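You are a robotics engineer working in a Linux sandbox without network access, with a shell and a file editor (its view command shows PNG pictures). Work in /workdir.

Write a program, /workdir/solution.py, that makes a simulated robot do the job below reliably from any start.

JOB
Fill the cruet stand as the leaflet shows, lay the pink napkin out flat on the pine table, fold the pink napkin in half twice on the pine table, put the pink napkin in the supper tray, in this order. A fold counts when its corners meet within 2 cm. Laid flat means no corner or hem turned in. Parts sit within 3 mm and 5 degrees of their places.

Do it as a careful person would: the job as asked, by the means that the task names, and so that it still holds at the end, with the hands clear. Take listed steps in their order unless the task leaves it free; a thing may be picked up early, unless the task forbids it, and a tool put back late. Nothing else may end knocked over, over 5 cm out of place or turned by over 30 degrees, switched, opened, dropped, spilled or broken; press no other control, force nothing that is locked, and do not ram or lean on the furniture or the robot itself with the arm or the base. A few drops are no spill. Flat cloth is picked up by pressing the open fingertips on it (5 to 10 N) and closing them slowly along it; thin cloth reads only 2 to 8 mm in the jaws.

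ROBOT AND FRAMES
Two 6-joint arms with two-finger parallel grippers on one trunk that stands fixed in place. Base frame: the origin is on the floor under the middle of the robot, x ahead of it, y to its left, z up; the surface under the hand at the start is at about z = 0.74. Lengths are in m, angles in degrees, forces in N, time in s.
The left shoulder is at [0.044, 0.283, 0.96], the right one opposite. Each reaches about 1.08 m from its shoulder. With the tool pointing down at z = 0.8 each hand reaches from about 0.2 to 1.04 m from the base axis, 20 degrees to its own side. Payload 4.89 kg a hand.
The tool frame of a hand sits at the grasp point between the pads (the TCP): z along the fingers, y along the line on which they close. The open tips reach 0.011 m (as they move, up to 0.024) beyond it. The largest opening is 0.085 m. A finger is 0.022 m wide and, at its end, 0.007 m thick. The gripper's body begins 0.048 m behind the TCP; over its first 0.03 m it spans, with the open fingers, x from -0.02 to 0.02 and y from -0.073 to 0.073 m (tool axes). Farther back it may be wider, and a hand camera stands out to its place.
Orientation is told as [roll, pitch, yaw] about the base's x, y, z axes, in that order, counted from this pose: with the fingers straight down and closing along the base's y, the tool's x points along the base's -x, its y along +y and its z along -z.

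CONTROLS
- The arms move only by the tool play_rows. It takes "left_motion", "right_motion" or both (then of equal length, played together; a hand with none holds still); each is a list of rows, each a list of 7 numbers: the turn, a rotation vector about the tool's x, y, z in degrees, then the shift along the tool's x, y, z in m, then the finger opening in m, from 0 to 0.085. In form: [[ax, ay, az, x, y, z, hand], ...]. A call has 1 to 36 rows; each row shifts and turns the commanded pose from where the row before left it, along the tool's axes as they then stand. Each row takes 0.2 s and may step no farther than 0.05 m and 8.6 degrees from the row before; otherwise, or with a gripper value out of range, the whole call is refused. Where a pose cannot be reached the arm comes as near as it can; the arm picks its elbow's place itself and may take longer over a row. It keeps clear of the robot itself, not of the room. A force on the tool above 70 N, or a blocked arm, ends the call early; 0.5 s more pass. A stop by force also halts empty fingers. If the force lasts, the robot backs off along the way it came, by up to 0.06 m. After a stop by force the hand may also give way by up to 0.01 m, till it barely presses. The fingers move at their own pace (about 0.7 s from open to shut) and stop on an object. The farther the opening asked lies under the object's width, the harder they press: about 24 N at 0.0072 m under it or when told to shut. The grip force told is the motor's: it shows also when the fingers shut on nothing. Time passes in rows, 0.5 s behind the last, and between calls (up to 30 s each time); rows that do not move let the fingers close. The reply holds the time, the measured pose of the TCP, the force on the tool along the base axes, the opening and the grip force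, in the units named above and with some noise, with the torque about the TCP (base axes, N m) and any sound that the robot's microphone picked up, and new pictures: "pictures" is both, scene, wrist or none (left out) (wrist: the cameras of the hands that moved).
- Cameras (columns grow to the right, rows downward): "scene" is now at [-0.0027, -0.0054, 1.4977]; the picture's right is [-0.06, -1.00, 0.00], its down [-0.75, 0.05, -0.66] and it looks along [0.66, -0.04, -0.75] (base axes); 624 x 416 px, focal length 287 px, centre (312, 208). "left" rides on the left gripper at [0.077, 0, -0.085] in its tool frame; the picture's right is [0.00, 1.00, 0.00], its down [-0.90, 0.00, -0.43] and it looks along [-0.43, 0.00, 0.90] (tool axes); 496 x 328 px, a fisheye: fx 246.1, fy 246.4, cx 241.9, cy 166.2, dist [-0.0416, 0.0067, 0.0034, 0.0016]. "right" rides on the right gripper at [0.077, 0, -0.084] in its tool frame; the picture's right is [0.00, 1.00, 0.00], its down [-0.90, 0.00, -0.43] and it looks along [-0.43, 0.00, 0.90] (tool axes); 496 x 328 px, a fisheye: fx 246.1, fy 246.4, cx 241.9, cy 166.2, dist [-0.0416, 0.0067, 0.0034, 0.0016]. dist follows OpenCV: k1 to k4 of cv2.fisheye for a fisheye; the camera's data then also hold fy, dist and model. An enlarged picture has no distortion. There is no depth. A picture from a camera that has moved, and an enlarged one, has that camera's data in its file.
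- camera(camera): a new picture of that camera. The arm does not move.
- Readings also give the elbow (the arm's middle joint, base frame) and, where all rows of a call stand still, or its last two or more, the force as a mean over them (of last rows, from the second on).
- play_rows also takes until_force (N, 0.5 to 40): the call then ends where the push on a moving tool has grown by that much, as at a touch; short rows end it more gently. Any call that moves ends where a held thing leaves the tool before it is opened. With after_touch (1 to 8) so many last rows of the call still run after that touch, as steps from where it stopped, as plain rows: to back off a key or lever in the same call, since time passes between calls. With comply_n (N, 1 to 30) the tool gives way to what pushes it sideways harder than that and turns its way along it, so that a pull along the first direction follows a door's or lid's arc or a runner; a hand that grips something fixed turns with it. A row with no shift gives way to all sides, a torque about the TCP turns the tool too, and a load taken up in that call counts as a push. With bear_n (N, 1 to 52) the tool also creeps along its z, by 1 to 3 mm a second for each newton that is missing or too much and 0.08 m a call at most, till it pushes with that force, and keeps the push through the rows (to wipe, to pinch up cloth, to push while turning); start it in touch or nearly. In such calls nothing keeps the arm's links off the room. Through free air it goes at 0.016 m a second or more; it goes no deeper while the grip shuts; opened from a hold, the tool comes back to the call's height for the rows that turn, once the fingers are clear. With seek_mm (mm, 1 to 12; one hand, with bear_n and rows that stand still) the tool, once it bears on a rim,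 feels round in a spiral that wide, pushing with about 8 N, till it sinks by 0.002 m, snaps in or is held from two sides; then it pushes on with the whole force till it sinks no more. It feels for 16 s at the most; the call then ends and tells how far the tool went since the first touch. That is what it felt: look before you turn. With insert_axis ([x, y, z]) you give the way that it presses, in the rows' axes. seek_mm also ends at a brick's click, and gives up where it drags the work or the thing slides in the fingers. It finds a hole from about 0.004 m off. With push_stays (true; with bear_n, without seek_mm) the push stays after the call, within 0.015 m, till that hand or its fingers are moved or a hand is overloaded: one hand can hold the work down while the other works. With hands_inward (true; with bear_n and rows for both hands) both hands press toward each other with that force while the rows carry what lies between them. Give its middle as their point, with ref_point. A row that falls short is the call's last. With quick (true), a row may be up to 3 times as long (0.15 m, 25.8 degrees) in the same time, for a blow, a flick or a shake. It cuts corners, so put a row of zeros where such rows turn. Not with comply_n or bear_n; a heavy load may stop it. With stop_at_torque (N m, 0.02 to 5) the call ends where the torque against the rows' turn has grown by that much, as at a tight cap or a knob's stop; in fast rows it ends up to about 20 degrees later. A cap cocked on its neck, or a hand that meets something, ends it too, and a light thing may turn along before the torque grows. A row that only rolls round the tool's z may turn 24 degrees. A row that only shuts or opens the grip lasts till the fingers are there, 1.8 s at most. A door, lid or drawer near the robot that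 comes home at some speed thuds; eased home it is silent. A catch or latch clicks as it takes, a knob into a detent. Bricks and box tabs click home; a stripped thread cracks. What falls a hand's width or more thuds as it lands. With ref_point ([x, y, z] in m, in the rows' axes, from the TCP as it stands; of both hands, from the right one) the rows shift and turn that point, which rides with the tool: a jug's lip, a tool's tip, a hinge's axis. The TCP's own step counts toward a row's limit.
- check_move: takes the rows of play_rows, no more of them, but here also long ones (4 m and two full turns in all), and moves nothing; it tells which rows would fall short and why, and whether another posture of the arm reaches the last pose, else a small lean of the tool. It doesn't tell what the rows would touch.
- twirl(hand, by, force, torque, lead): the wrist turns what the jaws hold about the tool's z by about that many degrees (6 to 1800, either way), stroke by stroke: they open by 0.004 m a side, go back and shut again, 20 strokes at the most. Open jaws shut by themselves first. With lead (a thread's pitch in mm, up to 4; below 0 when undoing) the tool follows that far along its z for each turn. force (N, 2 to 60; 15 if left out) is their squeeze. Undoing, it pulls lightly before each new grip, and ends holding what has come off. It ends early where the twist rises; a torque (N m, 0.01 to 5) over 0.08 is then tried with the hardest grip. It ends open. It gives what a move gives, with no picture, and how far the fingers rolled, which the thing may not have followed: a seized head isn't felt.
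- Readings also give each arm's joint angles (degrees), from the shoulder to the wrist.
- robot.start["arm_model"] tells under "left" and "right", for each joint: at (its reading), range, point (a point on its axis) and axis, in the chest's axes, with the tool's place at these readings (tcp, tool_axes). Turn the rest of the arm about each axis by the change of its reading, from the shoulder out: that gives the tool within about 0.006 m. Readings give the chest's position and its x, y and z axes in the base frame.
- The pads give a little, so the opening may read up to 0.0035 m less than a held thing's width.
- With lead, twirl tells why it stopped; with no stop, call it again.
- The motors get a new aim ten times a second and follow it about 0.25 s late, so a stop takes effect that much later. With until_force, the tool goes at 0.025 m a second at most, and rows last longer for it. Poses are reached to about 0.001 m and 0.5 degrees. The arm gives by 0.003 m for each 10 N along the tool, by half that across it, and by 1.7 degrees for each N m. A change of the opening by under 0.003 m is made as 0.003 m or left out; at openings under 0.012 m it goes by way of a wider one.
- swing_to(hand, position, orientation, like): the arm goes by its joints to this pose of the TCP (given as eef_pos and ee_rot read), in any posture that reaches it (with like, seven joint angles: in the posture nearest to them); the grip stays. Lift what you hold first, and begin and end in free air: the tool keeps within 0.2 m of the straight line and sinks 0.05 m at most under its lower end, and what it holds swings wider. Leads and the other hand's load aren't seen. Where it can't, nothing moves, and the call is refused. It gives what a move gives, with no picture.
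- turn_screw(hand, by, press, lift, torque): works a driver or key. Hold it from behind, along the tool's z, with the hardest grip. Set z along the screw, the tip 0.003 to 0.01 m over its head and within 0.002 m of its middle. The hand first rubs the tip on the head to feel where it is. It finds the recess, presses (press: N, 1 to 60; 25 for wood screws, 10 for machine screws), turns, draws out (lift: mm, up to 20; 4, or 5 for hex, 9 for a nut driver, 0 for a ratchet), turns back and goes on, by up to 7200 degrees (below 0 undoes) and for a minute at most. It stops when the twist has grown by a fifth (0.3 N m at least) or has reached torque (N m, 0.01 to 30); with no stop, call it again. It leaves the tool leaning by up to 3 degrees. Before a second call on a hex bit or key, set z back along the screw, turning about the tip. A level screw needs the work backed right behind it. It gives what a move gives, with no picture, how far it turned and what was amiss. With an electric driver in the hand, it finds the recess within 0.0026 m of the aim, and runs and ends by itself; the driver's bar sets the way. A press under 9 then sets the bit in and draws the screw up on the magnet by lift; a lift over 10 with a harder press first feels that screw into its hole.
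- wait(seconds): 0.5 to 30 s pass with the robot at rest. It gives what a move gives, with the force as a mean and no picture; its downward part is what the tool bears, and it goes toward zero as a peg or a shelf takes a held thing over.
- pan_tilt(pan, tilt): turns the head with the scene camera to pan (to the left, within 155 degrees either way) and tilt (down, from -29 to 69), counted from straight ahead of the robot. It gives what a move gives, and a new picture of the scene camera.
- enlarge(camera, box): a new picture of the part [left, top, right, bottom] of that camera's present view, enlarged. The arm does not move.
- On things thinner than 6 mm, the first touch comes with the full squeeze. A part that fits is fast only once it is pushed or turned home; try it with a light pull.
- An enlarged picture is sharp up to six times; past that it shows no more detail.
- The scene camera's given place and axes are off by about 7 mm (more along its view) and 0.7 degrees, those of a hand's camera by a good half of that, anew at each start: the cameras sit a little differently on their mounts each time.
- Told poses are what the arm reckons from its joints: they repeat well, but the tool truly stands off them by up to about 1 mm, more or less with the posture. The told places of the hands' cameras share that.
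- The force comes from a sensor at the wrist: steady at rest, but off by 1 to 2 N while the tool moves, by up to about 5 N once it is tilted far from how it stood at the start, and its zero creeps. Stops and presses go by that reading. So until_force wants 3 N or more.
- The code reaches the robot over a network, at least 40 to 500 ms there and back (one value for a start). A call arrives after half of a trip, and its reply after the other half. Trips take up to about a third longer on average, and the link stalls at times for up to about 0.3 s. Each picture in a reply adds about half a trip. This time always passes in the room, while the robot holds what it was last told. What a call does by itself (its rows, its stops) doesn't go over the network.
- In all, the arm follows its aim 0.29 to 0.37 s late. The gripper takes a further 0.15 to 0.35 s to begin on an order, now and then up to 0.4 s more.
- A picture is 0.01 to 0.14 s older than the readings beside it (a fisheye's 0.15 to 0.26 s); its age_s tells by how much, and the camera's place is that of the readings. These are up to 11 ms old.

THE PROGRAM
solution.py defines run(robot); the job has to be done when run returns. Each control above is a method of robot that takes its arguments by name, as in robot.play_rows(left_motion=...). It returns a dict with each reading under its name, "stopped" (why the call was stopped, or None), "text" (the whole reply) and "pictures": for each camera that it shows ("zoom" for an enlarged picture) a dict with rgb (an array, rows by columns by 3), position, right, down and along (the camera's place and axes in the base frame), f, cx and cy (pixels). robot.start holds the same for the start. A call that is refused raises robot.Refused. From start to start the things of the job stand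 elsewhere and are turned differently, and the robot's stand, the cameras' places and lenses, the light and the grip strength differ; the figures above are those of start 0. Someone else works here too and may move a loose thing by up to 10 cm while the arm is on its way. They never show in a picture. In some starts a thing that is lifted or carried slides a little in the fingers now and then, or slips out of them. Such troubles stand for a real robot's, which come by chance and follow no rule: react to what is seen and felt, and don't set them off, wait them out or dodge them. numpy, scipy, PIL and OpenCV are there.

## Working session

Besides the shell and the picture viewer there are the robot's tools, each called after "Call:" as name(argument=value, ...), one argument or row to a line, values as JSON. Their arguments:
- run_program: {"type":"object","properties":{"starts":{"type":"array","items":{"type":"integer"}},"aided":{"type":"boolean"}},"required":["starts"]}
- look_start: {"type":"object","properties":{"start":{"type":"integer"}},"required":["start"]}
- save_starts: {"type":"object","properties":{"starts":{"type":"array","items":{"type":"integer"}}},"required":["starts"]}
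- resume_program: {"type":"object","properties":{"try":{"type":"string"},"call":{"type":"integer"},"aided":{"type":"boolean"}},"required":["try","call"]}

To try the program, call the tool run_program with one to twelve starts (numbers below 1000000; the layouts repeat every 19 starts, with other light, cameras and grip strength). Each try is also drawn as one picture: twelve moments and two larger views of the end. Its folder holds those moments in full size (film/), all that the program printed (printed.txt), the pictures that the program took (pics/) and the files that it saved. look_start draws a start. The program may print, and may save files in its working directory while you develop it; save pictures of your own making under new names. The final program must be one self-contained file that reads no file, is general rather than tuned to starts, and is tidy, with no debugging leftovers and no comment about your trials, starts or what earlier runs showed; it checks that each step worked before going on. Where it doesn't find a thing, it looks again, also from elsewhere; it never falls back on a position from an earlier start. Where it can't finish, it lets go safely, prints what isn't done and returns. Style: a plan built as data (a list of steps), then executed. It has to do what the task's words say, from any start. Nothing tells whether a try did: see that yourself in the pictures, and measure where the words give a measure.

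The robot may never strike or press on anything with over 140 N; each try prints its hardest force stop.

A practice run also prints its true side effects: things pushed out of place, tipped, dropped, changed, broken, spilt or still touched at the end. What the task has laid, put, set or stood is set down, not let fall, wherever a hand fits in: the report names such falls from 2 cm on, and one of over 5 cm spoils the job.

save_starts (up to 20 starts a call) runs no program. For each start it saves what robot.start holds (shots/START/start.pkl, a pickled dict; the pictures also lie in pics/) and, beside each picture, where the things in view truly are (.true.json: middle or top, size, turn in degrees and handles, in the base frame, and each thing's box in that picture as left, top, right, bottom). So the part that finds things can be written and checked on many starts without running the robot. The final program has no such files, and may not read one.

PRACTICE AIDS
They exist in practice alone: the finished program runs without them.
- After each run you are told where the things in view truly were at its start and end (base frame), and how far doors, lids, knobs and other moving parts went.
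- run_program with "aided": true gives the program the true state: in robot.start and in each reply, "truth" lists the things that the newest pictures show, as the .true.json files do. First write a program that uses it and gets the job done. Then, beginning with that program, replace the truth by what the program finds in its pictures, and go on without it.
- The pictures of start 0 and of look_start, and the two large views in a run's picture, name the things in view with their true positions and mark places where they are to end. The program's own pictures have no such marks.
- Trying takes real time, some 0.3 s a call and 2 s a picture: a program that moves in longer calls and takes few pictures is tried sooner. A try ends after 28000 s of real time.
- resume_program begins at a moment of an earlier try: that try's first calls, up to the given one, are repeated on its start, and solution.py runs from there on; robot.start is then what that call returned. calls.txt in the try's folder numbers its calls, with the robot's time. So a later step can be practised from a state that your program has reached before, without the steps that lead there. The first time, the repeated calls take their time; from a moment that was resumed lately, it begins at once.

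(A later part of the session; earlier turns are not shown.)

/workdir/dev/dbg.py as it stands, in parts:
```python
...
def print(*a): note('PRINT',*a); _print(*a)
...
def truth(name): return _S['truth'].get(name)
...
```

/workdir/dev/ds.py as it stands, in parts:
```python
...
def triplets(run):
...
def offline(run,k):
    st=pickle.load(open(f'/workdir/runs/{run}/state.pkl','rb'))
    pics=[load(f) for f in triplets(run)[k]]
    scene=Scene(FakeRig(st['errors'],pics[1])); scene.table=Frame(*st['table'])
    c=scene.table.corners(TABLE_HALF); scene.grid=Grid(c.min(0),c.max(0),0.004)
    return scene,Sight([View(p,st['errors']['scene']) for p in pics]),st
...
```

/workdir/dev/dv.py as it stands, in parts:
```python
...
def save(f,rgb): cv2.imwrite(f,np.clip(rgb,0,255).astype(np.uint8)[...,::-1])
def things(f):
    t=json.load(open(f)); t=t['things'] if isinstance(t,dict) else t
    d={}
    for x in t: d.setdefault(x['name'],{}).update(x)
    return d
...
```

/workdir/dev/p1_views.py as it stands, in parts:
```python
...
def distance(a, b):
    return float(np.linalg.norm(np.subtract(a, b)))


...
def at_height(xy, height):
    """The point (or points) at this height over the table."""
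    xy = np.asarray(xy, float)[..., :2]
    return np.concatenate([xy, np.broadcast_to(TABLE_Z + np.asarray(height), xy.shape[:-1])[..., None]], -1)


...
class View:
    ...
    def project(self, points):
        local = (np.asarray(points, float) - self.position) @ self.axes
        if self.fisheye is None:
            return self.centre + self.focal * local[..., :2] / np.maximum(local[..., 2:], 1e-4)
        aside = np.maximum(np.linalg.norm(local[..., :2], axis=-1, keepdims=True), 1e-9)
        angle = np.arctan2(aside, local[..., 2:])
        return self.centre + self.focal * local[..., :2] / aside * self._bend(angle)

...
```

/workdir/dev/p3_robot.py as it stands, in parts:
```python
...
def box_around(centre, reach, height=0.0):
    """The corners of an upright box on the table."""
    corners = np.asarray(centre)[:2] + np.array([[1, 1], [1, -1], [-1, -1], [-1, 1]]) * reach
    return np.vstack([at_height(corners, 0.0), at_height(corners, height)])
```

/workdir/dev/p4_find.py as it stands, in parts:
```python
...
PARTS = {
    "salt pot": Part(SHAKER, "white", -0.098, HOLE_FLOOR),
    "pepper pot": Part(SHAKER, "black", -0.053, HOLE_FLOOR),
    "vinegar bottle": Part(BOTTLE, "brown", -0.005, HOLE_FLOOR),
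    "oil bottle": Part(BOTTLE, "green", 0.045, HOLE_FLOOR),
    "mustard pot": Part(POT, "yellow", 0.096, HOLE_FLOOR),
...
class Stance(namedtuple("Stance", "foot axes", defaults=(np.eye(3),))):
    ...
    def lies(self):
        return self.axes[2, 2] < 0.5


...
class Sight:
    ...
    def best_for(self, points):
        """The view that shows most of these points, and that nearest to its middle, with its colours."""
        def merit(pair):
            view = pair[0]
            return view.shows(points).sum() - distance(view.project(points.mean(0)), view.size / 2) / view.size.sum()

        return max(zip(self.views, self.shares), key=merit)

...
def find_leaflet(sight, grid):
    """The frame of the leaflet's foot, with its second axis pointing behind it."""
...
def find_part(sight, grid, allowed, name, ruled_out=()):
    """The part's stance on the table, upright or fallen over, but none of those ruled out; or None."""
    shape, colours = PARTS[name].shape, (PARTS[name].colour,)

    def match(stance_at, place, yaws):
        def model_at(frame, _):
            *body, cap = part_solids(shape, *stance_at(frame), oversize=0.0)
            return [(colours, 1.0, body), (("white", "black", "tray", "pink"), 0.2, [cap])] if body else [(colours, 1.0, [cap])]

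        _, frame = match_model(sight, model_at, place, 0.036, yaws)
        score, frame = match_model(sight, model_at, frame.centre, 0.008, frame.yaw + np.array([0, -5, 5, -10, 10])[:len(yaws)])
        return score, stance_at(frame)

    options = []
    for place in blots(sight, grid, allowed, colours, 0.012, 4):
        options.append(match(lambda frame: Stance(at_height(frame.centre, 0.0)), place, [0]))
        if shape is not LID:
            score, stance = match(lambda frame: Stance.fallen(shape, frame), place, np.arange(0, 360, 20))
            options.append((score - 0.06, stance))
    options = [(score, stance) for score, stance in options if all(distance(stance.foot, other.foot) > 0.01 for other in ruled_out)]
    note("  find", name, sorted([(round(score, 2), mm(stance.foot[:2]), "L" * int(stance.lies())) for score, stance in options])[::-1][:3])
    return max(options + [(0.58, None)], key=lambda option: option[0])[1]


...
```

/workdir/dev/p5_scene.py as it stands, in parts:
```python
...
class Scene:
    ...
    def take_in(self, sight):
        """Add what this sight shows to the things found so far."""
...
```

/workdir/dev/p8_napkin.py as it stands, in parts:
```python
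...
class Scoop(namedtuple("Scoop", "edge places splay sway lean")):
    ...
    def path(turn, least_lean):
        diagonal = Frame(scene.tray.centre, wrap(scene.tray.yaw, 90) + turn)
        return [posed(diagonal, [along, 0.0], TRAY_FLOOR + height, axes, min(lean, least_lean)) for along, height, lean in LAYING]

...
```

```bash
cd /workdir; for s in 13 2 3; do echo "=== $s"; cut -c1-230 runs/048_start$s/log.txt | grep -v "  tray\|  stand " | head -70; done
```

```text
=== 13
[0 0s sim0] cwd /workdir/runs/048_start13
[0 0s sim0] STEP look over the table
[23 100s sim33]   find pepper pot [(0.58, [474, 246], ''), (0.43, [451, 232], 'L'), (0.35, [674, -757], 'L')]
[23 100s sim33]   find mustard pot [(0.87, [468, 124], ''), (0.79, [448, 119], 'L'), (0.55, [565, 104], 'L')]
[23 100s sim33]   find vinegar bottle [(0.68, [570, 472], ''), (0.65, [557, 463], 'L')]
[23 100s sim33]   find salt pot [(0.82, [658, 210], ''), (0.74, [641, 204], 'L'), (0.6, [518, -60], '')]
[23 100s sim33]   find mustard lid [(0.79, [572, 126], ''), (0.5, [488, 130], '')]
[23 100s sim33]   find oil bottle [(0.8, [462, 382], ''), (0.68, [447, 369], 'L')]
[37 133s sim76]   find pepper pot [(0.38, [472, 244], ''), (0.24, [756, -280], ''), (0.22, [580, -272], '')]
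[37 133s sim76] PRINT Could not look over the table: the pepper pot is nowhere to be seen.
[37 133s sim76] STEP look over the table
[58 200s sim105]   find pepper pot [(0.59, [474, 246], ''), (0.44, [451, 232], 'L'), (0.35, [900, -732], '')]
[58 200s sim105]   find mustard pot [(0.87, [468, 124], ''), (0.8, [448, 119], 'L'), (0.55, [567, 104], 'L')]
[58 200s sim105]   find vinegar bottle [(0.66, [570, 472], ''), (0.63, [557, 460], 'L')]
[58 200s sim105]   find salt pot [(0.83, [658, 210], ''), (0.75, [643, 204], 'L'), (0.58, [586, -718], 'L')]
[58 201s sim105]   find mustard lid [(0.8, [572, 126], ''), (0.5, [466, 122], '')]
[58 201s sim105]   find oil bottle [(0.79, [464, 382], ''), (0.67, [445, 366], 'L')]
[60 208s sim126] look pepper pot [0.4729 0.2442 0.74  ] 0.8772
[65 222s sim138] grip pepper pot 0.032
[66 223s sim138] held pepper pot [0.4726 0.2447 0.74  ] 0.8488 [0, 1, 0]
[68 228s sim144] DROPPED pepper pot
[73 238s sim149]   find pepper pot [(0.41, [596, 296], ''), (0.35, [900, -732], ''), (0.34, [676, -761], 'L')]
[73 238s sim149]   find mustard pot [(0.88, [468, 124], ''), (0.8, [448, 119], 'L'), (0.55, [567, 104], 'L')]
[73 239s sim149]   find vinegar bottle [(0.67, [570, 472], ''), (0.64, [557, 460], 'L')]
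[73 239s sim149]   find salt pot [(0.83, [658, 210], ''), (0.75, [643, 204], 'L'), (0.58, [586, -718], 'L')]
[73 239s sim149]   find mustard lid [(0.79, [572, 126], ''), (0.5, [466, 122], '')]
[73 239s sim149]   find oil bottle [(0.79, [464, 382], ''), (0.67, [445, 366], 'L')]
[73 239s sim149] truth {'name': 'pepper pot', 'centre': [0.603, 0.299, 0.773], 'size': [0.032, 0.032, 0.067], 'yaw': -36.0, 'tilt': 0, 'foot_top_z': [0.74, 0.807]}
[73 239s sim149] STEP set the salt pot in its place in the cruet stand
[75 247s sim158] look salt pot [0.6579 0.2088 0.74  ] 0.9737
[80 260s sim169] grip salt pot 0.032
[81 261s sim169] held salt pot [0.6583 0.2091 0.74  ] 0.9318 [0, 0, 0]
[84 271s sim175] hole salt pot [0.6575 0.3133 0.748 ] 31.96 0.9182
[88 281s sim180] hole salt pot [0.6576 0.3135 0.748 ] 31.52 0.8478
[91 294s sim188]   stop stopped in row 16 (left hand): the force on the tool changed by as much as was asked; the commanded pose now lies on the row's line, as far along as the tool got []
[91 294s sim188] down salt pot [0.0005 0.0004 0.    ]
[96 304s sim196] seated salt pot [0.0001 0.0002 0.    ] 0.9359
[96 304s sim196] STEP set the pepper pot in its place in the cruet stand
[98 310s sim200] seated pepper pot [-0.0028 -0.0036  0.    ] 0.4103
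[103 320s sim206]   find mustard lid [(0.79, [572, 126], ''), (0.5, [466, 122], '')]
[103 320s sim206]   find mustard pot [(0.88, [468, 124], ''), (0.8, [448, 119], 'L'), (0.55, [567, 104], 'L')]
[103 320s sim206]   find pepper pot [(0.4, [594, 296], ''), (0.35, [900, -732], ''), (0.34, [676, -759], 'L')]
[103 320s sim206]   find vinegar bottle [(0.67, [570, 472], ''), (0.64, [557, 460], 'L')]
[103 320s sim206]   find oil bottle [(0.79, [464, 382], ''), (0.67, [445, 366], 'L')]
[117 350s sim233]   find pepper pot [(0.38, [604, 298], ''), (0.24, [582, -272], ''), (0.22, [532, 570], '')]
[117 350s sim233] PRINT Could not set the pepper pot in its place in the cruet stand: the pepper pot is nowhere to be seen.
[117 350s sim233] STEP set the pepper pot in its place in the cruet stand
[120 355s sim233]   find mustard lid [(0.79, [572, 126], ''), (0.5, [466, 122], '')]
[120 355s sim233]   find mustard pot [(0.88, [468, 124], ''), (0.8, [448, 119], 'L'), (0.55, [567, 104], 'L')]
[120 355s sim233]   find pepper pot [(0.42, [598, 298], ''), (0.35, [898, -730], ''), (0.34, [676, -761], 'L')]
[120 355s sim233]   find vinegar bottle [(0.67, [570, 472], ''), (0.65, [557, 460], 'L')]
[120 355s sim233]   find oil bottle [(0.79, [464, 382], ''), (0.67, [445, 366], 'L')]
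[122 361s sim241] seated pepper pot [-0.0026 -0.0033  0.    ] 0.4359
[127 370s sim247]   find mustard lid [(0.79, [572, 126], ''), (0.5, [466, 122], '')]
[127 370s sim247]   find mustard pot [(0.88, [468, 124], ''), (0.8, [448, 119], 'L'), (0.55, [567, 104], 'L')]
[127 371s sim247]   find pepper pot [(0.39, [594, 296], ''), (0.35, [900, -732], ''), (0.35, [676, -761], 'L')]
[127 371s sim247]   find vinegar bottle [(0.67, [570, 472], ''), (0.64, [557, 460], 'L')]
[127 371s sim247]   find oil bottle [(0.79, [464, 382], ''), (0.67, [445, 366], 'L')]
[141 400s sim275]   find pepper pot [(0.38, [604, 298], ''), (0.24, [546, 570], ''), (0.22, [578, -272], '')]
[141 400s sim275] PRINT Could not set the pepper pot in its place in the cruet stand: the pepper pot is nowhere to be seen.
[141 400s sim275] STEP set the pepper pot in its place in the cruet stand
[144 405s sim275]   find mustard lid [(0.79, [572, 126], ''), (0.5, [466, 122], '')]
[144 405s sim275]   find mustard pot [(0.88, [468, 124], ''), (0.8, [448, 119], 'L'), (0.55, [567, 104], 'L')]
[144 405s sim275]   find pepper pot [(0.41, [598, 298], ''), (0.35, [900, -732], ''), (0.35, [676, -761], 'L')]
[144 405s sim275]   find vinegar bottle [(0.67, [570, 472], ''), (0.64, [557, 460], 'L')]
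[144 405s sim275]   find oil bottle [(0.79, [464, 382], ''), (0.67, [445, 366], 'L')]
[146 411s sim283] seated pepper pot [-0.0024 -0.0032  0.    ] 0.4231
[151 421s sim289]   find mustard lid [(0.79, [572, 126], ''), (0.5, [466, 122], '')]
[151 421s sim289]   find mustard pot [(0.88, [468, 124], ''), (0.8, [448, 119], 'L'), (0.55, [567, 104], 'L')]
[151 421s sim289]   find pepper pot [(0.41, [598, 298], ''), (0.35, [898, -730], ''), (0.34, [674, -759], 'L')]
=== 2
[0 0s sim0] cwd /workdir/runs/048_start2
[0 0s sim0] STEP look over the table
[23 100s sim30]   find oil bottle [(0.81, [412, 430], ''), (0.69, [395, 413], 'L')]
[23 100s sim30]   find mustard lid [(0.8, [604, 428], ''), (0.51, [442, 302], '')]
[23 100s sim30]   find salt pot [(0.84, [602, 252], ''), (0.75, [588, 246], 'L'), (0.65, [610, 146], 'L')]
[23 100s sim30]   find pepper pot [(0.61, [540, 556], ''), (0.57, [531, 545], 'L'), (0.33, [794, -644], 'L')]
[23 100s sim30]   find mustard pot [(0.88, [422, 288], ''), (0.8, [405, 276], 'L'), (0.52, [602, 401], 'L')]
[23 100s sim30]   find vinegar bottle [(0.64, [466, 532], ''), (0.61, [453, 521], 'L')]
[25 106s sim51] look vinegar bottle [0.4649 0.5323 0.74  ] 0.9028
[30 114s sim59] grip vinegar bottle 0.0184
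[31 116s sim59] held vinegar bottle [0.4648 0.5328 0.74  ] 0.8532 [0, 0, 0]
[33 121s sim64] DROPPED vinegar bottle
[38 130s sim68]   find oil bottle [(0.81, [412, 430], ''), (0.68, [397, 415], 'L')]
[38 130s sim68]   find mustard lid [(0.8, [604, 428], ''), (0.51, [442, 302], '')]
[38 131s sim68]   find salt pot [(0.84, [602, 252], ''), (0.75, [588, 246], 'L'), (0.65, [610, 146], 'L')]
[38 131s sim68]   find pepper pot [(0.63, [540, 556], ''), (0.59, [531, 545], 'L'), (0.33, [788, -645], 'L')]
[38 131s sim68]   find mustard pot [(0.87, [422, 288], ''), (0.8, [405, 276], 'L'), (0.52, [602, 401], 'L')]
[38 131s sim68]   find vinegar bottle [(0.24, [552, 480], 'L'), (0.19, [528, 452], '')]
[38 131s sim68] truth {'name': 'vinegar bottle', 'centre': [0.522, 0.439, 0.758], 'size': [0.036, 0.036, 0.098], 'yaw': -37.0, 'tilt': 90, 'foot_top_z': [0.737, 0.779]}
[38 131s sim68] STEP set the salt pot in its place in the cruet stand
[40 138s sim75] look salt pot [0.602 0.253 0.74 ] 0.9561
[45 149s sim85] grip salt pot 0.0315
[46 150s sim85] held salt pot [0.6026 0.2534 0.74  ] 0.9412 [1, 0, 0]
[49 159s sim90] hole salt pot [0.7145 0.317  0.748 ] 89.08 0.8333
[53 167s sim94] hole salt pot [0.7147 0.3171 0.748 ] 89.42 0.7455
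[56 179s sim101]   stop stopped in row 16 (left hand): the force on the tool changed by as much as was asked; the commanded pose now lies on the row's line, as far along as the tool got []
[56 179s sim101] down salt pot [-0.0007  0.0002  0.0003]
[61 187s sim108] seated salt pot [-0.0009  0.0001  0.    ] 0.9231
[61 187s sim108] STEP set the pepper pot in its place in the cruet stand
[63 192s sim111] look pepper pot [0.5413 0.5572 0.74  ] 0.9123
[68 205s sim121] grip pepper pot 0.032
[69 206s sim121] held pepper pot [0.5412 0.5584 0.74  ] 0.8276 [0, 1, 0]
[72 219s sim127] hole pepper pot [0.7156 0.3617 0.748 ] 88.84 0.8636
[76 226s sim132] hole pepper pot [0.7155 0.3618 0.748 ] 88.73 0.7931
[79 234s sim138]   stop stopped in row 15 (left hand): the force on the tool changed by as much as was asked; the commanded pose now lies on the row's line, as far along as the tool got []
[79 234s sim138] down pepper pot [0.0005 0.0006 0.0004]
[84 242s sim145] seated pepper pot [0.0006 0.0014 0.    ] 0.7308
[84 242s sim145] STEP set the vinegar bottle in its place in the cruet stand
[86 248s sim149] seated vinegar bottle [-0.0034  0.0005  0.    ] 0.4815
[91 259s sim155]   find vinegar bottle [(0.25, [552, 480], 'L'), (0.2, [530, 450], '')]
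[91 259s sim155]   find mustard lid [(0.8, [604, 428], ''), (0.51, [442, 302], '')]
[91 259s sim155]   find oil bottle [(0.81, [412, 430], ''), (0.69, [395, 413], 'L')]
[91 259s sim155]   find mustard pot [(0.87, [422, 288], ''), (0.8, [405, 276], 'L'), (0.52, [602, 401], 'L')]
[105 293s sim177]   find vinegar bottle [(0.23, [552, 480], 'L'), (0.19, [528, 446], '')]
[105 293s sim177] PRINT Could not set the vinegar bottle in its place in the cruet stand: the vinegar bottle is nowhere to be seen.
[105 293s sim177] STEP set the vinegar bottle in its place in the cruet stand
[108 298s sim177]   find vinegar bottle [(0.26, [552, 482], 'L'), (0.21, [528, 450], '')]
[108 298s sim177]   find mustard lid [(0.8, [604, 428], ''), (0.51, [442, 302], '')]
[108 298s sim177]   find oil bottle [(0.81, [412, 430], ''), (0.69, [397, 415], 'L')]
[108 298s sim177]   find mustard pot [(0.87, [422, 288], ''), (0.8, [405, 276], 'L'), (0.52, [602, 401], 'L')]
[110 305s sim184] seated vinegar bottle [-0.0036  0.0007  0.    ] 0.4352
[115 313s sim189]   find vinegar bottle [(0.27, [552, 480], 'L'), (0.22, [528, 450], '')]
[115 313s sim189]   find mustard lid [(0.8, [604, 428], ''), (0.51, [442, 302], '')]
[115 314s sim189]   find oil bottle [(0.81, [412, 430], ''), (0.69, [397, 415], 'L')]
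[115 314s sim189]   find mustard pot [(0.87, [422, 288], ''), (0.79, [405, 276], 'L'), (0.51, [602, 401], 'L')]
[129 342s sim211]   find vinegar bottle [(0.28, [550, 482], 'L'), (0.26, [528, 446], '')]
[129 342s sim211] PRINT Could not set the vinegar bottle in its place in the cruet stand: the vinegar bottle is nowhere to be seen.
[129 342s sim211] STEP set the vinegar bottle in its place in the cruet stand
[132 346s sim211]   find vinegar bottle [(0.25, [552, 482], 'L'), (0.2, [528, 450], '')]
[132 346s sim211]   find mustard lid [(0.8, [604, 428], ''), (0.5, [442, 302], '')]
[132 346s sim211]   find oil bottle [(0.81, [412, 430], ''), (0.69, [397, 415], 'L')]
[132 346s sim211]   find mustard pot [(0.87, [422, 288], ''), (0.79, [405, 276], 'L'), (0.52, [602, 401], 'L')]
[134 351s sim218] seated vinegar bottle [-0.0037  0.0004  0.    ] 0.4259
[139 359s sim223]   find vinegar bottle [(0.26, [552, 480], 'L'), (0.21, [528, 448], '')]
[139 359s sim223]   find mustard lid [(0.8, [604, 428], ''), (0.51, [442, 302], '')]
[139 359s sim223]   find oil bottle [(0.81, [412, 430], ''), (0.69, [397, 415], 'L')]
[139 359s sim223]   find mustard pot [(0.87, [422, 288], ''), (0.8, [405, 276], 'L'), (0.52, [602, 401], 'L')]
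[153 385s sim245]   find vinegar bottle [(0.23, [550, 480], 'L'), (0.21, [528, 444], '')]
[153 385s sim245] PRINT Could not set the vinegar bottle in its place in the cruet stand: the vinegar bottle is nowhere to be seen.
[153 385s sim245] STEP set the vinegar bottle in its place in the cruet stand
=== 3
[0 0s sim0] cwd /workdir/runs/048_start3
[0 0s sim0] STEP look over the table
[23 95s sim27]   find pepper pot [(0.65, [690, 418], ''), (0.64, [679, 412], 'L'), (0.33, [882, -683], 'L')]
[23 95s sim27]   find mustard pot [(0.88, [510, 250], ''), (0.8, [490, 245], 'L'), (0.5, [601, 456], 'L')]
[23 95s sim27]   find salt pot [(0.85, [854, 370], ''), (0.8, [842, 363], 'L'), (0.67, [568, 10], 'L')]
[23 95s sim27]   find mustard lid [(0.82, [604, 484], ''), (0.52, [532, 262], '')]
[23 95s sim27]   find oil bottle [(0.78, [544, 390], ''), (0.73, [528, 380], 'L')]
[23 96s sim27]   find vinegar bottle [(0.63, [812, 476], 'L'), (0.63, [780, 460], '')]
[25 102s sim47] look oil bottle [0.5428 0.3887 0.74  ] 0.9861
[30 110s sim55] grip oil bottle 0.0189
[31 111s sim55] held oil bottle [0.5427 0.3889 0.74  ] 0.9292 [0, 0, 0]
[33 116s sim59] DROPPED oil bottle
[38 124s sim64]   find pepper pot [(0.65, [690, 418], ''), (0.64, [679, 412], 'L'), (0.33, [880, -681], 'L')]
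[38 124s sim64]   find mustard pot [(0.88, [510, 250], ''), (0.8, [490, 245], 'L'), (0.5, [601, 456], 'L')]
[38 124s sim64]   find salt pot [(0.85, [854, 370], ''), (0.8, [842, 363], 'L'), (0.65, [544, -44], 'L')]
[38 124s sim64]   find mustard lid [(0.81, [604, 484], ''), (0.52, [532, 262], '')]
[38 124s sim64]   find oil bottle [(0.63, [569, 360], 'L'), (0.28, [544, 362], '')]
[38 124s sim64]   find vinegar bottle [(0.64, [812, 476], 'L'), (0.64, [780, 460], '')]
[38 124s sim64] truth {'name': 'oil bottle', 'centre': [0.531, 0.389, 0.758], 'size': [0.036, 0.036, 0.098], 'yaw': -130.0, 'tilt': 90, 'foot_top_z': [0.732, 0.783]}
[38 124s sim64] STEP set the salt pot in its place in the cruet stand
[40 132s sim70] look salt pot [0.8539 0.3682 0.74  ] 0.9649
[45 144s sim80] grip salt pot 0.0317
[46 145s sim80] held salt pot [0.8542 0.3683 0.74  ] 0.9186 [0, 0, 0]
[49 153s sim85] hole salt pot [0.6    0.3035 0.748 ] 320.5 0.9148
[53 161s sim89] hole salt pot [0.6001 0.3031 0.748 ] 320.5 0.92
[56 172s sim95]   stop stopped in row 16 (left hand): the force on the tool changed by as much as was asked; the commanded pose now lies on the row's line, as far along as the tool got []
[56 172s sim95] down salt pot [ 0.0003 -0.0005  0.0002]
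[61 180s sim101] seated salt pot [ 0.0001 -0.0002  0.    ] 0.9231
[61 180s sim101] STEP set the pepper pot in its place in the cruet stand
[63 184s sim104] look pepper pot [0.689 0.415 0.74 ] 0.8947
[68 194s sim113] grip pepper pot 0.0317
[69 195s sim113] held pepper pot [0.6893 0.4144 0.74  ] 0.8095 [0, -1, 0]
[72 205s sim118] hole pepper pot [0.635  0.2744 0.748 ] 320.7 0.9263
[76 213s sim122] hole pepper pot [0.6351 0.2743 0.748 ] 320.2 0.7885
[79 223s sim128]   stop stopped in row 16 (left hand): the force on the tool changed by as much as was asked; the commanded pose now lies on the row's line, as far along as the tool got []
[79 223s sim128] down pepper pot [-0.0007 -0.0001  0.    ]
[84 229s sim135] seated pepper pot [-0.0002 -0.      0.    ] 0.8974
[84 229s sim135] STEP set the vinegar bottle in its place in the cruet stand
[86 234s sim138]   find vinegar bottle [(0.78, [780, 458], ''), (0.71, [766, 452], 'L')]
[86 234s sim138] fallen Stance(foot=array([0.8121, 0.476 , 0.758 ]), axes=array([[-0.    ,  0.4226, -0.9063],
       [-0.    , -0.9063, -0.4226],
       [-1.    ,  0.    ,  0.    ]])) Stance(foot=array([0.7801, 0.458 , 0.74  ]), axes=array([[1., 0., 0.],
       [0., 1., 0.],
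       [0., 0., 1.]]))
[86 234s sim138] PRINT Could not set the vinegar bottle in its place in the cruet stand: the vinegar bottle is not where it was.
[86 234s sim138] STEP set the vinegar bottle in its place in the cruet stand
[91 244s sim144]   find mustard lid [(0.81, [604, 484], ''), (0.52, [532, 262], '')]
[91 244s sim144]   find oil bottle [(0.63, [569, 360], 'L'), (0.28, [544, 362], '')]
[91 244s sim144]   find mustard pot [(0.88, [510, 250], ''), (0.8, [490, 245], 'L'), (0.49, [601, 456], 'L')]
[91 244s sim144]   find vinegar bottle [(0.64, [780, 460], ''), (0.59, [767, 451], 'L')]
[93 251s sim151] look vinegar bottle [0.7793 0.4579 0.74  ] 0.9444
[98 260s sim158] grip vinegar bottle 0.0182
[99 261s sim158] held vinegar bottle [0.7796 0.458  0.74  ] 0.8839 [0, 0, 0]
[102 272s sim164] hole vinegar bottle [0.672  0.2441 0.748 ] 320.5 0.9021
[106 279s sim167] hole vinegar bottle [0.6716 0.2441 0.748 ] 320.4 0.8651
[109 290s sim174]   stop stopped in row 16 (left hand): the force on the tool changed by as much as was asked; the commanded pose now lies on the row's line, as far along as the tool got []
[109 290s sim174] down vinegar bottle [-0.0003  0.001   0.0001]
[114 299s sim179] seated vinegar bottle [-0.0005  0.0007  0.    ] 0.9352
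[114 299s sim179] STEP set the oil bottle in its place in the cruet stand
[116 305s sim184]   find oil bottle [(0.73, [569, 358], 'L'), (0.71, [541, 382], '')]
[116 305s sim184] fallen Stance(foot=array([0.5687, 0.3599, 0.758 ]), axes=array([[-0.    , -0.6428, -0.766 ],
       [ 0.    , -0.766 ,  0.6428],
       [-1.    ,  0.    ,  0.    ]])) Stance(foot=array([0.5695, 0.3581, 0.758 ]), axes=array([[-0.    , -0.6428, -0.766 ],
       [ 0.    , -0.766 ,  0.6428],
       [-1.    ,  0.    ,  0.    ]]))
[120 313s sim191] grip oil bottle 0.0355
[123 331s sim202]   stop stopped in row 7 (left hand): the arm was blocked (forearm on something outside); the commanded pose is now the measured one []
[123 331s sim202] PRINT Could not set the oil bottle in its place in the cruet stand: stopped in row 7 (left hand): the arm was blocked (forearm on something outside); the commanded pose is now the measured one.
[123 331s sim202] STEP set the oil bottle in its place in the cruet stand
[126 341s sim209]   stop stopped in row 7 (left hand): the arm was blocked (forearm on something outside); the commanded pose is now the measured one []
```

```bash
cd /workdir; cat dev/ds.py; cat dev/dv.py | head -40; ls runs/048_start13/pics | head -80; ls shots
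```

```text
exec(open('/workdir/dev/dv.py').read())
def triplets(run):
    fs=sorted(glob.glob(f'/workdir/runs/{run}/pics/*_zoom.png')); out=[]
    num=lambda f:int(os.path.basename(f).split('_')[0])
    js=[json.load(open(f[:-3]+'json')) for f in fs]
    i=0
    while i+2<len(fs):
        if num(fs[i+2])-num(fs[i])==2 and all(j['position'][2]>1.4 for j in js[i:i+3]) and js[i]['cx']>js[i+1]['cx']>js[i+2]['cx'] and js[i]['cx']>500 and js[i+2]['cx']<150:
            out.append(fs[i:i+3]); i+=3
        else: i+=1
    return out
class FakeRig:
    def __init__(s,errors,pic): s.errors=errors; s.pic=pic
    def camera_now(s,c): return View(s.pic,s.errors['scene'])
def offline(run,k):
    st=pickle.load(open(f'/workdir/runs/{run}/state.pkl','rb'))
    pics=[load(f) for f in triplets(run)[k]]
    scene=Scene(FakeRig(st['errors'],pics[1])); scene.table=Frame(*st['table'])
    c=scene.table.corners(TABLE_HALF); scene.grid=Grid(c.min(0),c.max(0),0.004)
    return scene,Sight([View(p,st['errors']['scene']) for p in pics]),st
def zoom_of(run,n):
    ns=[int(l.split()[0]) for l in open(f'/workdir/runs/{run}/moves.txt') if ' enlarge ' in l and l[0].isdigit()]
    fs=sorted(glob.glob(f'/workdir/runs/{run}/pics/*_zoom.png'))
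    return fs[ns.index(n)] if n in ns and len(fs)==len(ns) else None
import sys,glob,json,time,os,pickle
for f in sorted(glob.glob('/workdir/dev/p[0-9]_*.py')): exec(compile(open(f).read(),f,'exec'))
np.set_printoptions(precision=4,suppress=True,linewidth=160)
def load(f):
    p=json.load(open(f[:-3]+'json')); p['rgb']=cv2.imread(f)[...,::-1].copy(); return p
def save(f,rgb): cv2.imwrite(f,np.clip(rgb,0,255).astype(np.uint8)[...,::-1])
def things(f):
    t=json.load(open(f)); t=t['things'] if isinstance(t,dict) else t
    d={}
    for x in t: d.setdefault(x['name'],{}).update(x)
    return d
def note(*a): print(*a)
def keep(name,rgb): save(f'/workdir/tmp/{name}.png',rgb)
def draw_cloth(view,c,extra=()):
    im=np.ascontiguousarray(view.from_above(c.grid,0.002)[0]); px=lambda p:tuple(np.round(c.grid.pixels(p)).astype(int))
    for p in c.outline[::4]: cv2.circle(im,px(p),0,(0,0,255),-1)
    for k in c.corners: cv2.line(im,px(k.tip),px(k.tip+0.02*k.inward),(0,120,0),1)
    for p in extra: cv2.circle(im,px(np.array(p)),3,(255,0,0),1)
    im=np.ascontiguousarray(im[::-1,::-1]); H,W=im.shape[:2]
    for k in c.corners: x,y=px(k.tip-0.012*k.inward); cv2.putText(im,f'{k.merit:.2f}',(W-x-15,H-y+4),0,0.45,(0,0,0),1,cv2.LINE_AA)
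    return im
def mm(v): return np.round(np.asarray(v)*1000).astype(int).tolist()
000_left.json
000_left.png
000_right.json
000_right.png
000_scene.json
000_scene.png
004_scene.json
004_scene.png
006_left.json
006_left.png
007_right.json
007_right.png
010_left.json
010_left.png
011_right.json
011_right.png
014_left.json
014_left.png
015_right.json
015_right.png
018_left.json
018_left.png
019_right.json
019_right.png
024_zoom.json
024_zoom.png
025_zoom.json
025_zoom.png
026_zoom.json
026_zoom.png
027_zoom.json
027_zoom.png
029_zoom.json
029_zoom.png
030_zoom.json
030_zoom.png
033_left.json
033_left.png
034_right.json
034_right.png
036_left.json
036_left.png
038_right.json
038_right.png
040_left.json
040_left.png
041_right.json
041_right.png
044_left.json
044_left.png
045_right.json
045_right.png
049_scene.json
049_scene.png
051_left.json
051_left.png
052_right.json
052_right.png
055_left.json
055_left.png
056_right.json
056_right.png
059_left.json
059_left.png
060_right.json
060_right.png
063_left.json
063_left.png
064_right.json
064_right.png
069_zoom.json
069_zoom.png
070_zoom.json
070_zoom.png
071_zoom.json
071_zoom.png
072_zoom.json
072_zoom.png
074_zoom.json
074_zoom.png
0
1
10
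11
12
13
14
15
16
17
18
2
3
4
5
6
7
8
9
```

```bash
cd /workdir; cat > dev/e13.py <<'E'
exec(open('/workdir/dev/ds.py').read())
COL={'wood':(200,170,110),'walnut':(120,70,40),'white':(255,255,255),'pink':(255,150,200),'black':(0,0,0),'brown':(200,40,0),'green':(0,200,0),'yellow':(255,255,0),'tray':(0,150,255)}
def cls(shares): return sum(shares[k][...,None]*np.array(COL.get(k,(128,0,128)),np.float32) for k in shares)
rows=[]
for run,k,xy in [('048_start13',2,(0.603,0.299)),('048_start2',1,(0.522,0.439)),('048_start3',1,(0.531,0.389))]:
    scene,sight,st=offline(run,k)
    v,sh=sight.best_for(box_around(xy,0.08,0.05))
    p=v.project(at_height(xy,0.02)).astype(int); s=(slice(max(p[1]-70,0),p[1]+70),slice(max(p[0]-90,0),p[0]+90))
    a=np.hstack([v.rgb[s],cls(sh)[s]]); rows.append(cv2.resize(a,(1080,420),interpolation=cv2.INTER_NEAREST))
save('tmp/m.png',np.vstack(rows))
E
python3 dev/e13.py
```

```text
(no output)
```

View /workdir/tmp/m.png

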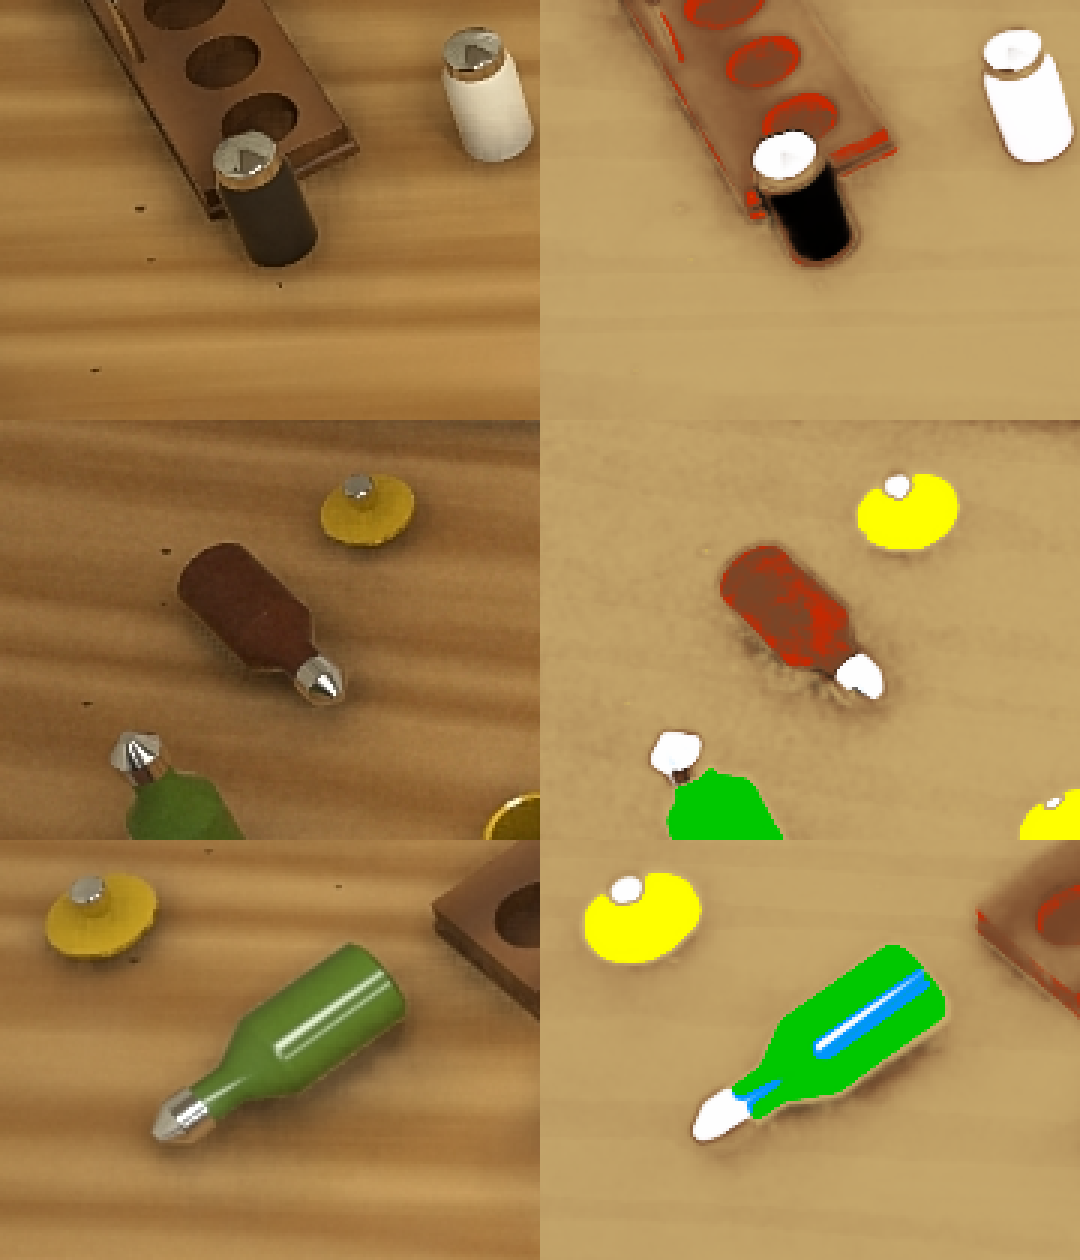

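```bash
cd /workdir; for d in runs/*; do [ -f $d/log.txt ] || continue; awk -v d=$d '/STEP make room|STEP lay the napkin/{exit} /grip /{g++} /held thing left|slipped out/{print d": "prev" || "substr($0,1,110)} {if($0!~/stop|find/)prev=substr($0,1,80)} END{}' $d/log.txt; done | grep -v PRINT | head -40; echo; for d in runs/*; do [ -f $d/log.txt ] && grep -c "\] held " $d/log.txt; done | awk '{s+=$1; if($1>0)n++} END{print s" grips in "n" runs"}'
```

```text
runs/005_start12: NAPKIN {'name': 'pink napkin', 'centre': [0.634, 0.053, 0.963], 'corners': [[0.5 || [92s sim 28.9] lay L [0.4132, 0.1744, 1.0603] [1.1, 0.8, -44.4] F[0.4, 0.2, 0.1] w0.0 g26.8 R [0.4123, -0.0944
runs/005_start17: NAPKIN {'name': 'pink napkin', 'centre': [0.579, -0.025, 0.951], 'corners': [[0. || [80s sim 26.2] lay L [0.7046, 0.1225, 0.9493] [2.0, 1.9, -44.5] F[-1.0, 0.4, -0.5] w0.0 g26.0 R [0.7044, -0.17
runs/005_start2: NAPKIN {'name': 'pink napkin', 'centre': [0.53, 0.094, 0.948], 'corners': [[0.48 || [70s sim 25.9] lay L [0.3124, 0.2395, 1.061] [1.0, 1.0, -44.5] F[0.5, 0.2, -0.3] w0.0 g35.4 R [0.3137, -0.0268
runs/005_start3: NAPKIN {'name': 'pink napkin', 'centre': [0.645, 0.015, 0.759], 'corners': [[0.5 || [99s sim 30.7] lift L [0.6116, 0.114, 1.0519] [0.0, 0.0, -45.3] F[0.1, 0.2, -0.9] w0.0026 g6.0 R [0.6109, -0.1
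runs/007_start1: [36 94s sim56] held salt pot [0.8205 0.2021 0.74  ] 0.7816 [-0.0008  0.0011  0.0 || [37 97s sim58]   stop stopped in row 5 (left hand): the held thing left the tool; the commanded pose is now th
runs/009_start18: [35 148s sim62] CLOTH area 0.3345 open 0.37 top 0.798 [[0.782, 0.066, 0.741], [0 || [36 150s sim64]   stop stopped in row 1 (left hand): the held thing left the tool; the commanded pose is now t
runs/014_start11: [8 28s sim186] scoop {'opening': 0.04, 'beyond': 0.004, 'tilt': 8, 'bias': 0} z  || [10 33s sim188]   stop stopped in row 4 (right hand): the held thing left the tool; the commanded pose is now 
runs/015_start2: [104 635s sim230]   pinch [0.0069, 0.006] [(0.0007, 31.1), (0.0, 27.3)] t 11 || [111 667s sim242]   stop stopped in row 1 (right hand): the held thing left the tool; the commanded pose is no
runs/015_start2:   File "solution.py", line 360, in go || <run_path>.Trouble: stopped in row 1 (right hand): the held thing left the tool; the commanded pose is now the
runs/015_start40: [130 858s sim308] CLOTH area 1.038 open 0.92 top 0.76 [[0.751, 0.207, 0.741], [0 || [136 915s sim328]   stop stopped in row 1 (left hand): the held thing left the tool; the commanded pose is now
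runs/015_start40:   File "solution.py", line 360, in go || <run_path>.Trouble: stopped in row 1 (left hand): the held thing left the tool; the commanded pose is now the 
runs/015_start59: [68 389s sim139] CLOTH area 0.9412 open 0.86 top 0.768 [[0.707, 0.156, 0.741], [ || [74 439s sim158]   stop stopped in row 1 (left hand): the held thing left the tool; the commanded pose is now 
runs/015_start59:   File "solution.py", line 360, in go || <run_path>.Trouble: stopped in row 1 (left hand): the held thing left the tool; the commanded pose is now the 
runs/016_start2: [79 469s sim151]   grab 0 [(0.0, 0.08), (0.0007, 0.08)] || [87 552s sim168]   stop stopped in row 2 (right hand): the held thing left the tool; the commanded pose is now
runs/016_start40: [128 826s sim272]   grab 1 [(0.0013, 0.11)] || [130 850s sim278]   stop stopped in row 9 (right hand): the held thing left the tool; the commanded pose is no
runs/016_start40: [196 1317s sim431]   grab 1 [(0.0, 0.17), (0.0016, 0.19)] || [204 1391s sim449]   stop stopped in row 2 (left hand): the held thing left the tool; the commanded pose is no
runs/016_start97: [146 980s sim310] CLOTH area 0.9497 open 0.96 top 0.753 [[0.677, 0.157, 0.741],  || [232 1428s sim502]   stop stopped in row 10 (right hand): the held thing left the tool; the commanded pose is 
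runs/020_start21:  [ 0.438  0.13   0.741]] || [11 72s sim249]   stop stopped in row 2 (left hand): the held thing left the tool; the commanded pose is now t
runs/028_start21: [13 142s sim316] 0.06 28 0 w 0.0151 f 27.78 drawn [-32, 36, 30, -29] left [-24,  || [19 201s sim331]   stop stopped in row 1 (right hand): the held thing left the tool; the commanded pose is now
runs/028_start21:   File "solution.py", line 360, in go || <run_path>.Trouble: stopped in row 1 (right hand): the held thing left the tool; the commanded pose is now the
runs/042_start7: [127 312s sim178] held mustard pot [0.7523 0.1099 0.74  ] 1 [0.     0.0005 0.040 || [128 315s sim180]   stop stopped in row 5 (left hand): the held thing left the tool; the commanded pose is now
runs/046_start16: [106 273s sim156] held oil bottle [0.6608 0.2616 0.74  ] 0.9009 [0, 1, 0] || [107 275s sim158]   stop stopped in row 5 (left hand): the held thing left the tool; the commanded pose is now
runs/048_start6: [31 113s sim57] held salt pot [0.6231 0.3426 0.74  ] 0.8837 [0, 1, 0] || [32 115s sim58]   stop stopped in row 5 (left hand): the held thing left the tool; the commanded pose is now t
runs/048_start6:   File "solution.py", line 404, in go || <run_path>.Trouble: stopped in row 5 (left hand): the held thing left the tool; the commanded pose is now the 

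135 grips in 26 runs
```

```bash
cd /workdir; ls runs | wc -l; ls runs/*/state.pkl | wc -l; ls runs/*/state.pkl | sed 's/.*start//;s/\/.*//' | sort -n | uniq -c | tr '\n' ' '; echo; head -c 1500 runs/048_start3/truth.json; nproc
```

```text
120
94
      4 0       4 1       6 2       2 3       2 4       5 5       6 6       5 7       1 8       8 11       3 12       1 13       3 14       3 16       1 17       3 18      24 21       1 25       2 40       1 44       2 59       1 63       2 78       1 82       2 97       1 101 
[{"name": "cruet stand", "centre": [0.678, 0.243, 0.779], "size": [0.25, 0.072, 0.078], "yaw": -39.0, "tilt": 0, "foot_top_z": [0.74, 0.818]}, {"name": "salt pot", "centre": [0.854, 0.368, 0.773], "size": [0.032, 0.032, 0.067], "yaw": -83.0, "tilt": 0, "foot_top_z": [0.74, 0.807]}, {"name": "pepper pot", "centre": [0.689, 0.415, 0.773], "size": [0.032, 0.032, 0.067], "yaw": 114.0, "tilt": 0, "foot_top_z": [0.74, 0.807]}, {"name": "vinegar bottle", "centre": [0.779, 0.458, 0.789], "size": [0.036, 0.036, 0.098], "yaw": 138.0, "tilt": 0, "foot_top_z": [0.74, 0.838]}, {"name": "oil bottle", "centre": [0.543, 0.388, 0.789], "size": [0.036, 0.036, 0.098], "yaw": -88.0, "tilt": 0, "foot_top_z": [0.74, 0.838]}, {"name": "mustard pot", "centre": [0.509, 0.248, 0.761], "size": [0.04, 0.04, 0.042], "yaw": -17.0, "tilt": 0, "foot_top_z": [0.74, 0.782]}, {"name": "mustard lid", "centre": [0.605, 0.483, 0.753], "size": [0.042, 0.042, 0.026], "yaw": 15.0, "tilt": 0, "foot_top_z": [0.74, 0.766]}, {"name": "pink napkin", "centre": [0.675, -0.011, 0.758], "corners": [[0.54, -0.018, 0.741], [0.652, -0.142, 0.741], [0.754, -0.035, 0.744], [0.705, 0.09, 0.741]], "top_z": 0.806, "own_corners": [[0.689, 0.09, 0.741], [0.753, -0.003, 0.741], [0.625, -0.128, 0.741], [0.542, -0.003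, 0.741]], "lies_open": 0.27}, {"name": "pine table", "top": [0.8, 0.03, 0.74], "size": [1.28, 0.68], "yaw": -90.0}, {"name": "supper tray", "top": [0.765, -0.349, 0.744], "size": [0.234, 0.294], "yaw": -72.0}, {"name": "sup2
```

```bash
cd /workdir; cat > dev/e14.py <<'E'
exec(open('/workdir/dev/ds.py').read())
from multiprocessing import Pool
def cases():
    seen={}
    for d in sorted(glob.glob('/workdir/runs/*'),reverse=True):
        run=os.path.basename(d); s=run.split('start')[1]
        if s in seen or not all(os.path.exists(f'{d}/{f}') for f in ('state.pkl','truth.json','log.txt')): continue
        if 'STEP look over' not in open(d+'/log.txt').read(400): continue
        if not triplets(run): continue
        seen[s]=run
    return [(r,0,None) for r in seen.values()]
EXTRA=[('048_start13',2,{'pepper pot':(0.603,0.299)}),('048_start2',1,{'vinegar bottle':(0.522,0.439)}),('048_start3',1,{'oil bottle':(0.531,0.389)})]
def one(case):
    run,k,moved=case
    global note
    lines={}
    def note(*a):
        if a[0]=='  find': lines[a[1]]=a[2]
    scene,sight,st=offline(run,k)
    T={n:v['centre'][:2] for n,v in things(f'/workdir/runs/{run}/truth.json').items() if 'centre' in v}; T.update(moved or {})
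    scene.leaflet=find_leaflet(sight,scene.grid); scene.take_in(sight)
    out=f'{run:13s}'
    for n in PARTS:
        L=lines.get(n,[]); near=[o for o in L if distance(np.array(o[1])/1000,T[n])<0.06]; far=[o for o in L if o not in near]
        up=[o for o in near if not o[2]]; ly=[o for o in near if o[2]]
        g=lambda x:f'{x[0][0]:.2f}' if x else ' -- '
        s=scene.loose.get(n); flag='MISS' if not s else 'L' if s.lies() else f'{distance(s.foot[:2],T[n])*1000:.0f}'
        out+=f' | {g(up)} {g(ly)} {g(far)} {flag:4s}'
    return out
if __name__=='__main__':
    print(' '*13,*[f'| {n:19s}' for n in PARTS])
    with Pool(4) as p:
        for o in p.imap(one,cases()+EXTRA): print(o,flush=True)
E
sed -i 's/\[::-1\]\[:3\])$/[::-1][:8])/' dev/p4_find.py; grep -n '"  find"' dev/p4_find.py; time python3 dev/e14.py; nproc
```

```text
259:    note("  find", name, sorted([(round(score, 2), mm(stance.foot[:2]), "L" * int(stance.lies())) for score, stance in options])[::-1][:8])
              | salt pot            | pepper pot          | vinegar bottle      | oil bottle          | mustard pot         | mustard lid        
048_start6    | 0.84 0.77 0.66 2    | 0.66 0.56 0.36 1    | 0.64 0.60  --  2    | 0.79 0.71  --  1    | 0.88 0.82 0.47 2    | 0.80  --  0.53 2   
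048_start4    | 0.86 0.74 0.67 14   | 0.64 0.56 0.24 15   | 0.68 0.63  --  15   | 0.80 0.78  --  16   | 0.91 0.83 0.54 18   | 0.81  --  0.54 14  
048_start3    | 0.85 0.80 0.64 2    | 0.66 0.65 0.33 3    | 0.62 0.61  --  2    | 0.79 0.74  --  2    | 0.88 0.80 0.50 2    | 0.81  --  0.52 2   
048_start2    | 0.85 0.75 0.65 1    | 0.60 0.56 0.33 2    | 0.66 0.64  --  2    | 0.82 0.69  --  1    | 0.88 0.80 0.52 1    | 0.80  --  0.49 2   
048_start13   | 0.83 0.75 0.60 2    | 0.57 0.43 0.35 MISS | 0.68 0.65  --  1    | 0.79 0.67  --  2    | 0.87 0.79 0.56 2    | 0.78  --  0.50 1   
048_start11   | 0.85 0.73 0.66 3    | 0.70 0.62 0.31 4    | 0.72 0.56  --  4    | 0.83 0.78  --  4    | 0.91 0.83 0.53 4    | 0.79  --  0.55 4   
047_start5    | 0.82 0.68 0.65 3    | 0.65 0.45 0.47 2    | 0.69 0.65  --  2    | 0.78 0.75  --  2    | 0.88 0.82 0.57 2    | 0.76  --  0.52 3   
047_start17   | 0.84 0.79 0.66 2    | 0.60 0.53 0.37 2    | 0.71 0.60  --  3    | 0.77 0.72  --  1    | 0.88 0.78 0.49 1    | 0.78  --  0.52 2   
047_start16   | 0.86 0.73 0.61 2    | 0.66 0.64 0.45 2    | 0.66 0.64  --  1    | 0.80 0.77  --  2    | 0.89 0.84 0.49 4    | 0.79  --  0.54 1   
047_start12   | 0.85 0.76 0.63 4    | 0.69 0.55 0.30 5    | 0.71 0.66  --  5    | 0.80 0.77  --  5    | 0.91 0.82 0.51 5    | 0.81  --  0.56 3   
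047_start1    | 0.86 0.81 0.57 1    | 0.67 0.59 0.46 3    | 0.73 0.59  --  2    | 0.79 0.65  --  1    | 0.89 0.82 0.50 2    | 0.81  --  0.51 2   
047_start0    | 0.85 0.70 0.65 1    | 0.62 0.56 0.44 2    | 0.68 0.60  --  1    | 0.79 0.76  --  1    | 0.87 0.82 0.51 1    | 0.78  --  0.50 2   
046_start7    | 0.84 0.82 0.62 2    | 0.61 0.58 0.36 2    | 0.72 0.69  --  1    | 0.81 0.77  --  2    | 0.89 0.83 0.51 1    | 0.81  --  0.54 2   
048_start13   | 0.83 0.75 0.59 2    | 0.41 0.33 0.35 MISS | 0.67 0.64  --  1    | 0.79 0.67  --  2    | 0.87 0.79 0.55 2    | 0.79  --  0.51 1   
048_start2    |  --   --  0.66 L    |  --   --  0.33 MISS | 0.20 0.25  --  MISS | 0.81 0.69  --  1    | 0.88 0.80 0.52 1    | 0.80  --  0.50 2   
048_start3    | 0.85 0.80 0.65 2    | 0.65 0.64 0.33 3    | 0.63 0.64  --  L    | 0.28 0.63  --  L    | 0.87 0.80 0.49 2    | 0.81  --  0.52 2   
2
real	0m17.025s
user	0m32.556s
sys	0m0.413s
```

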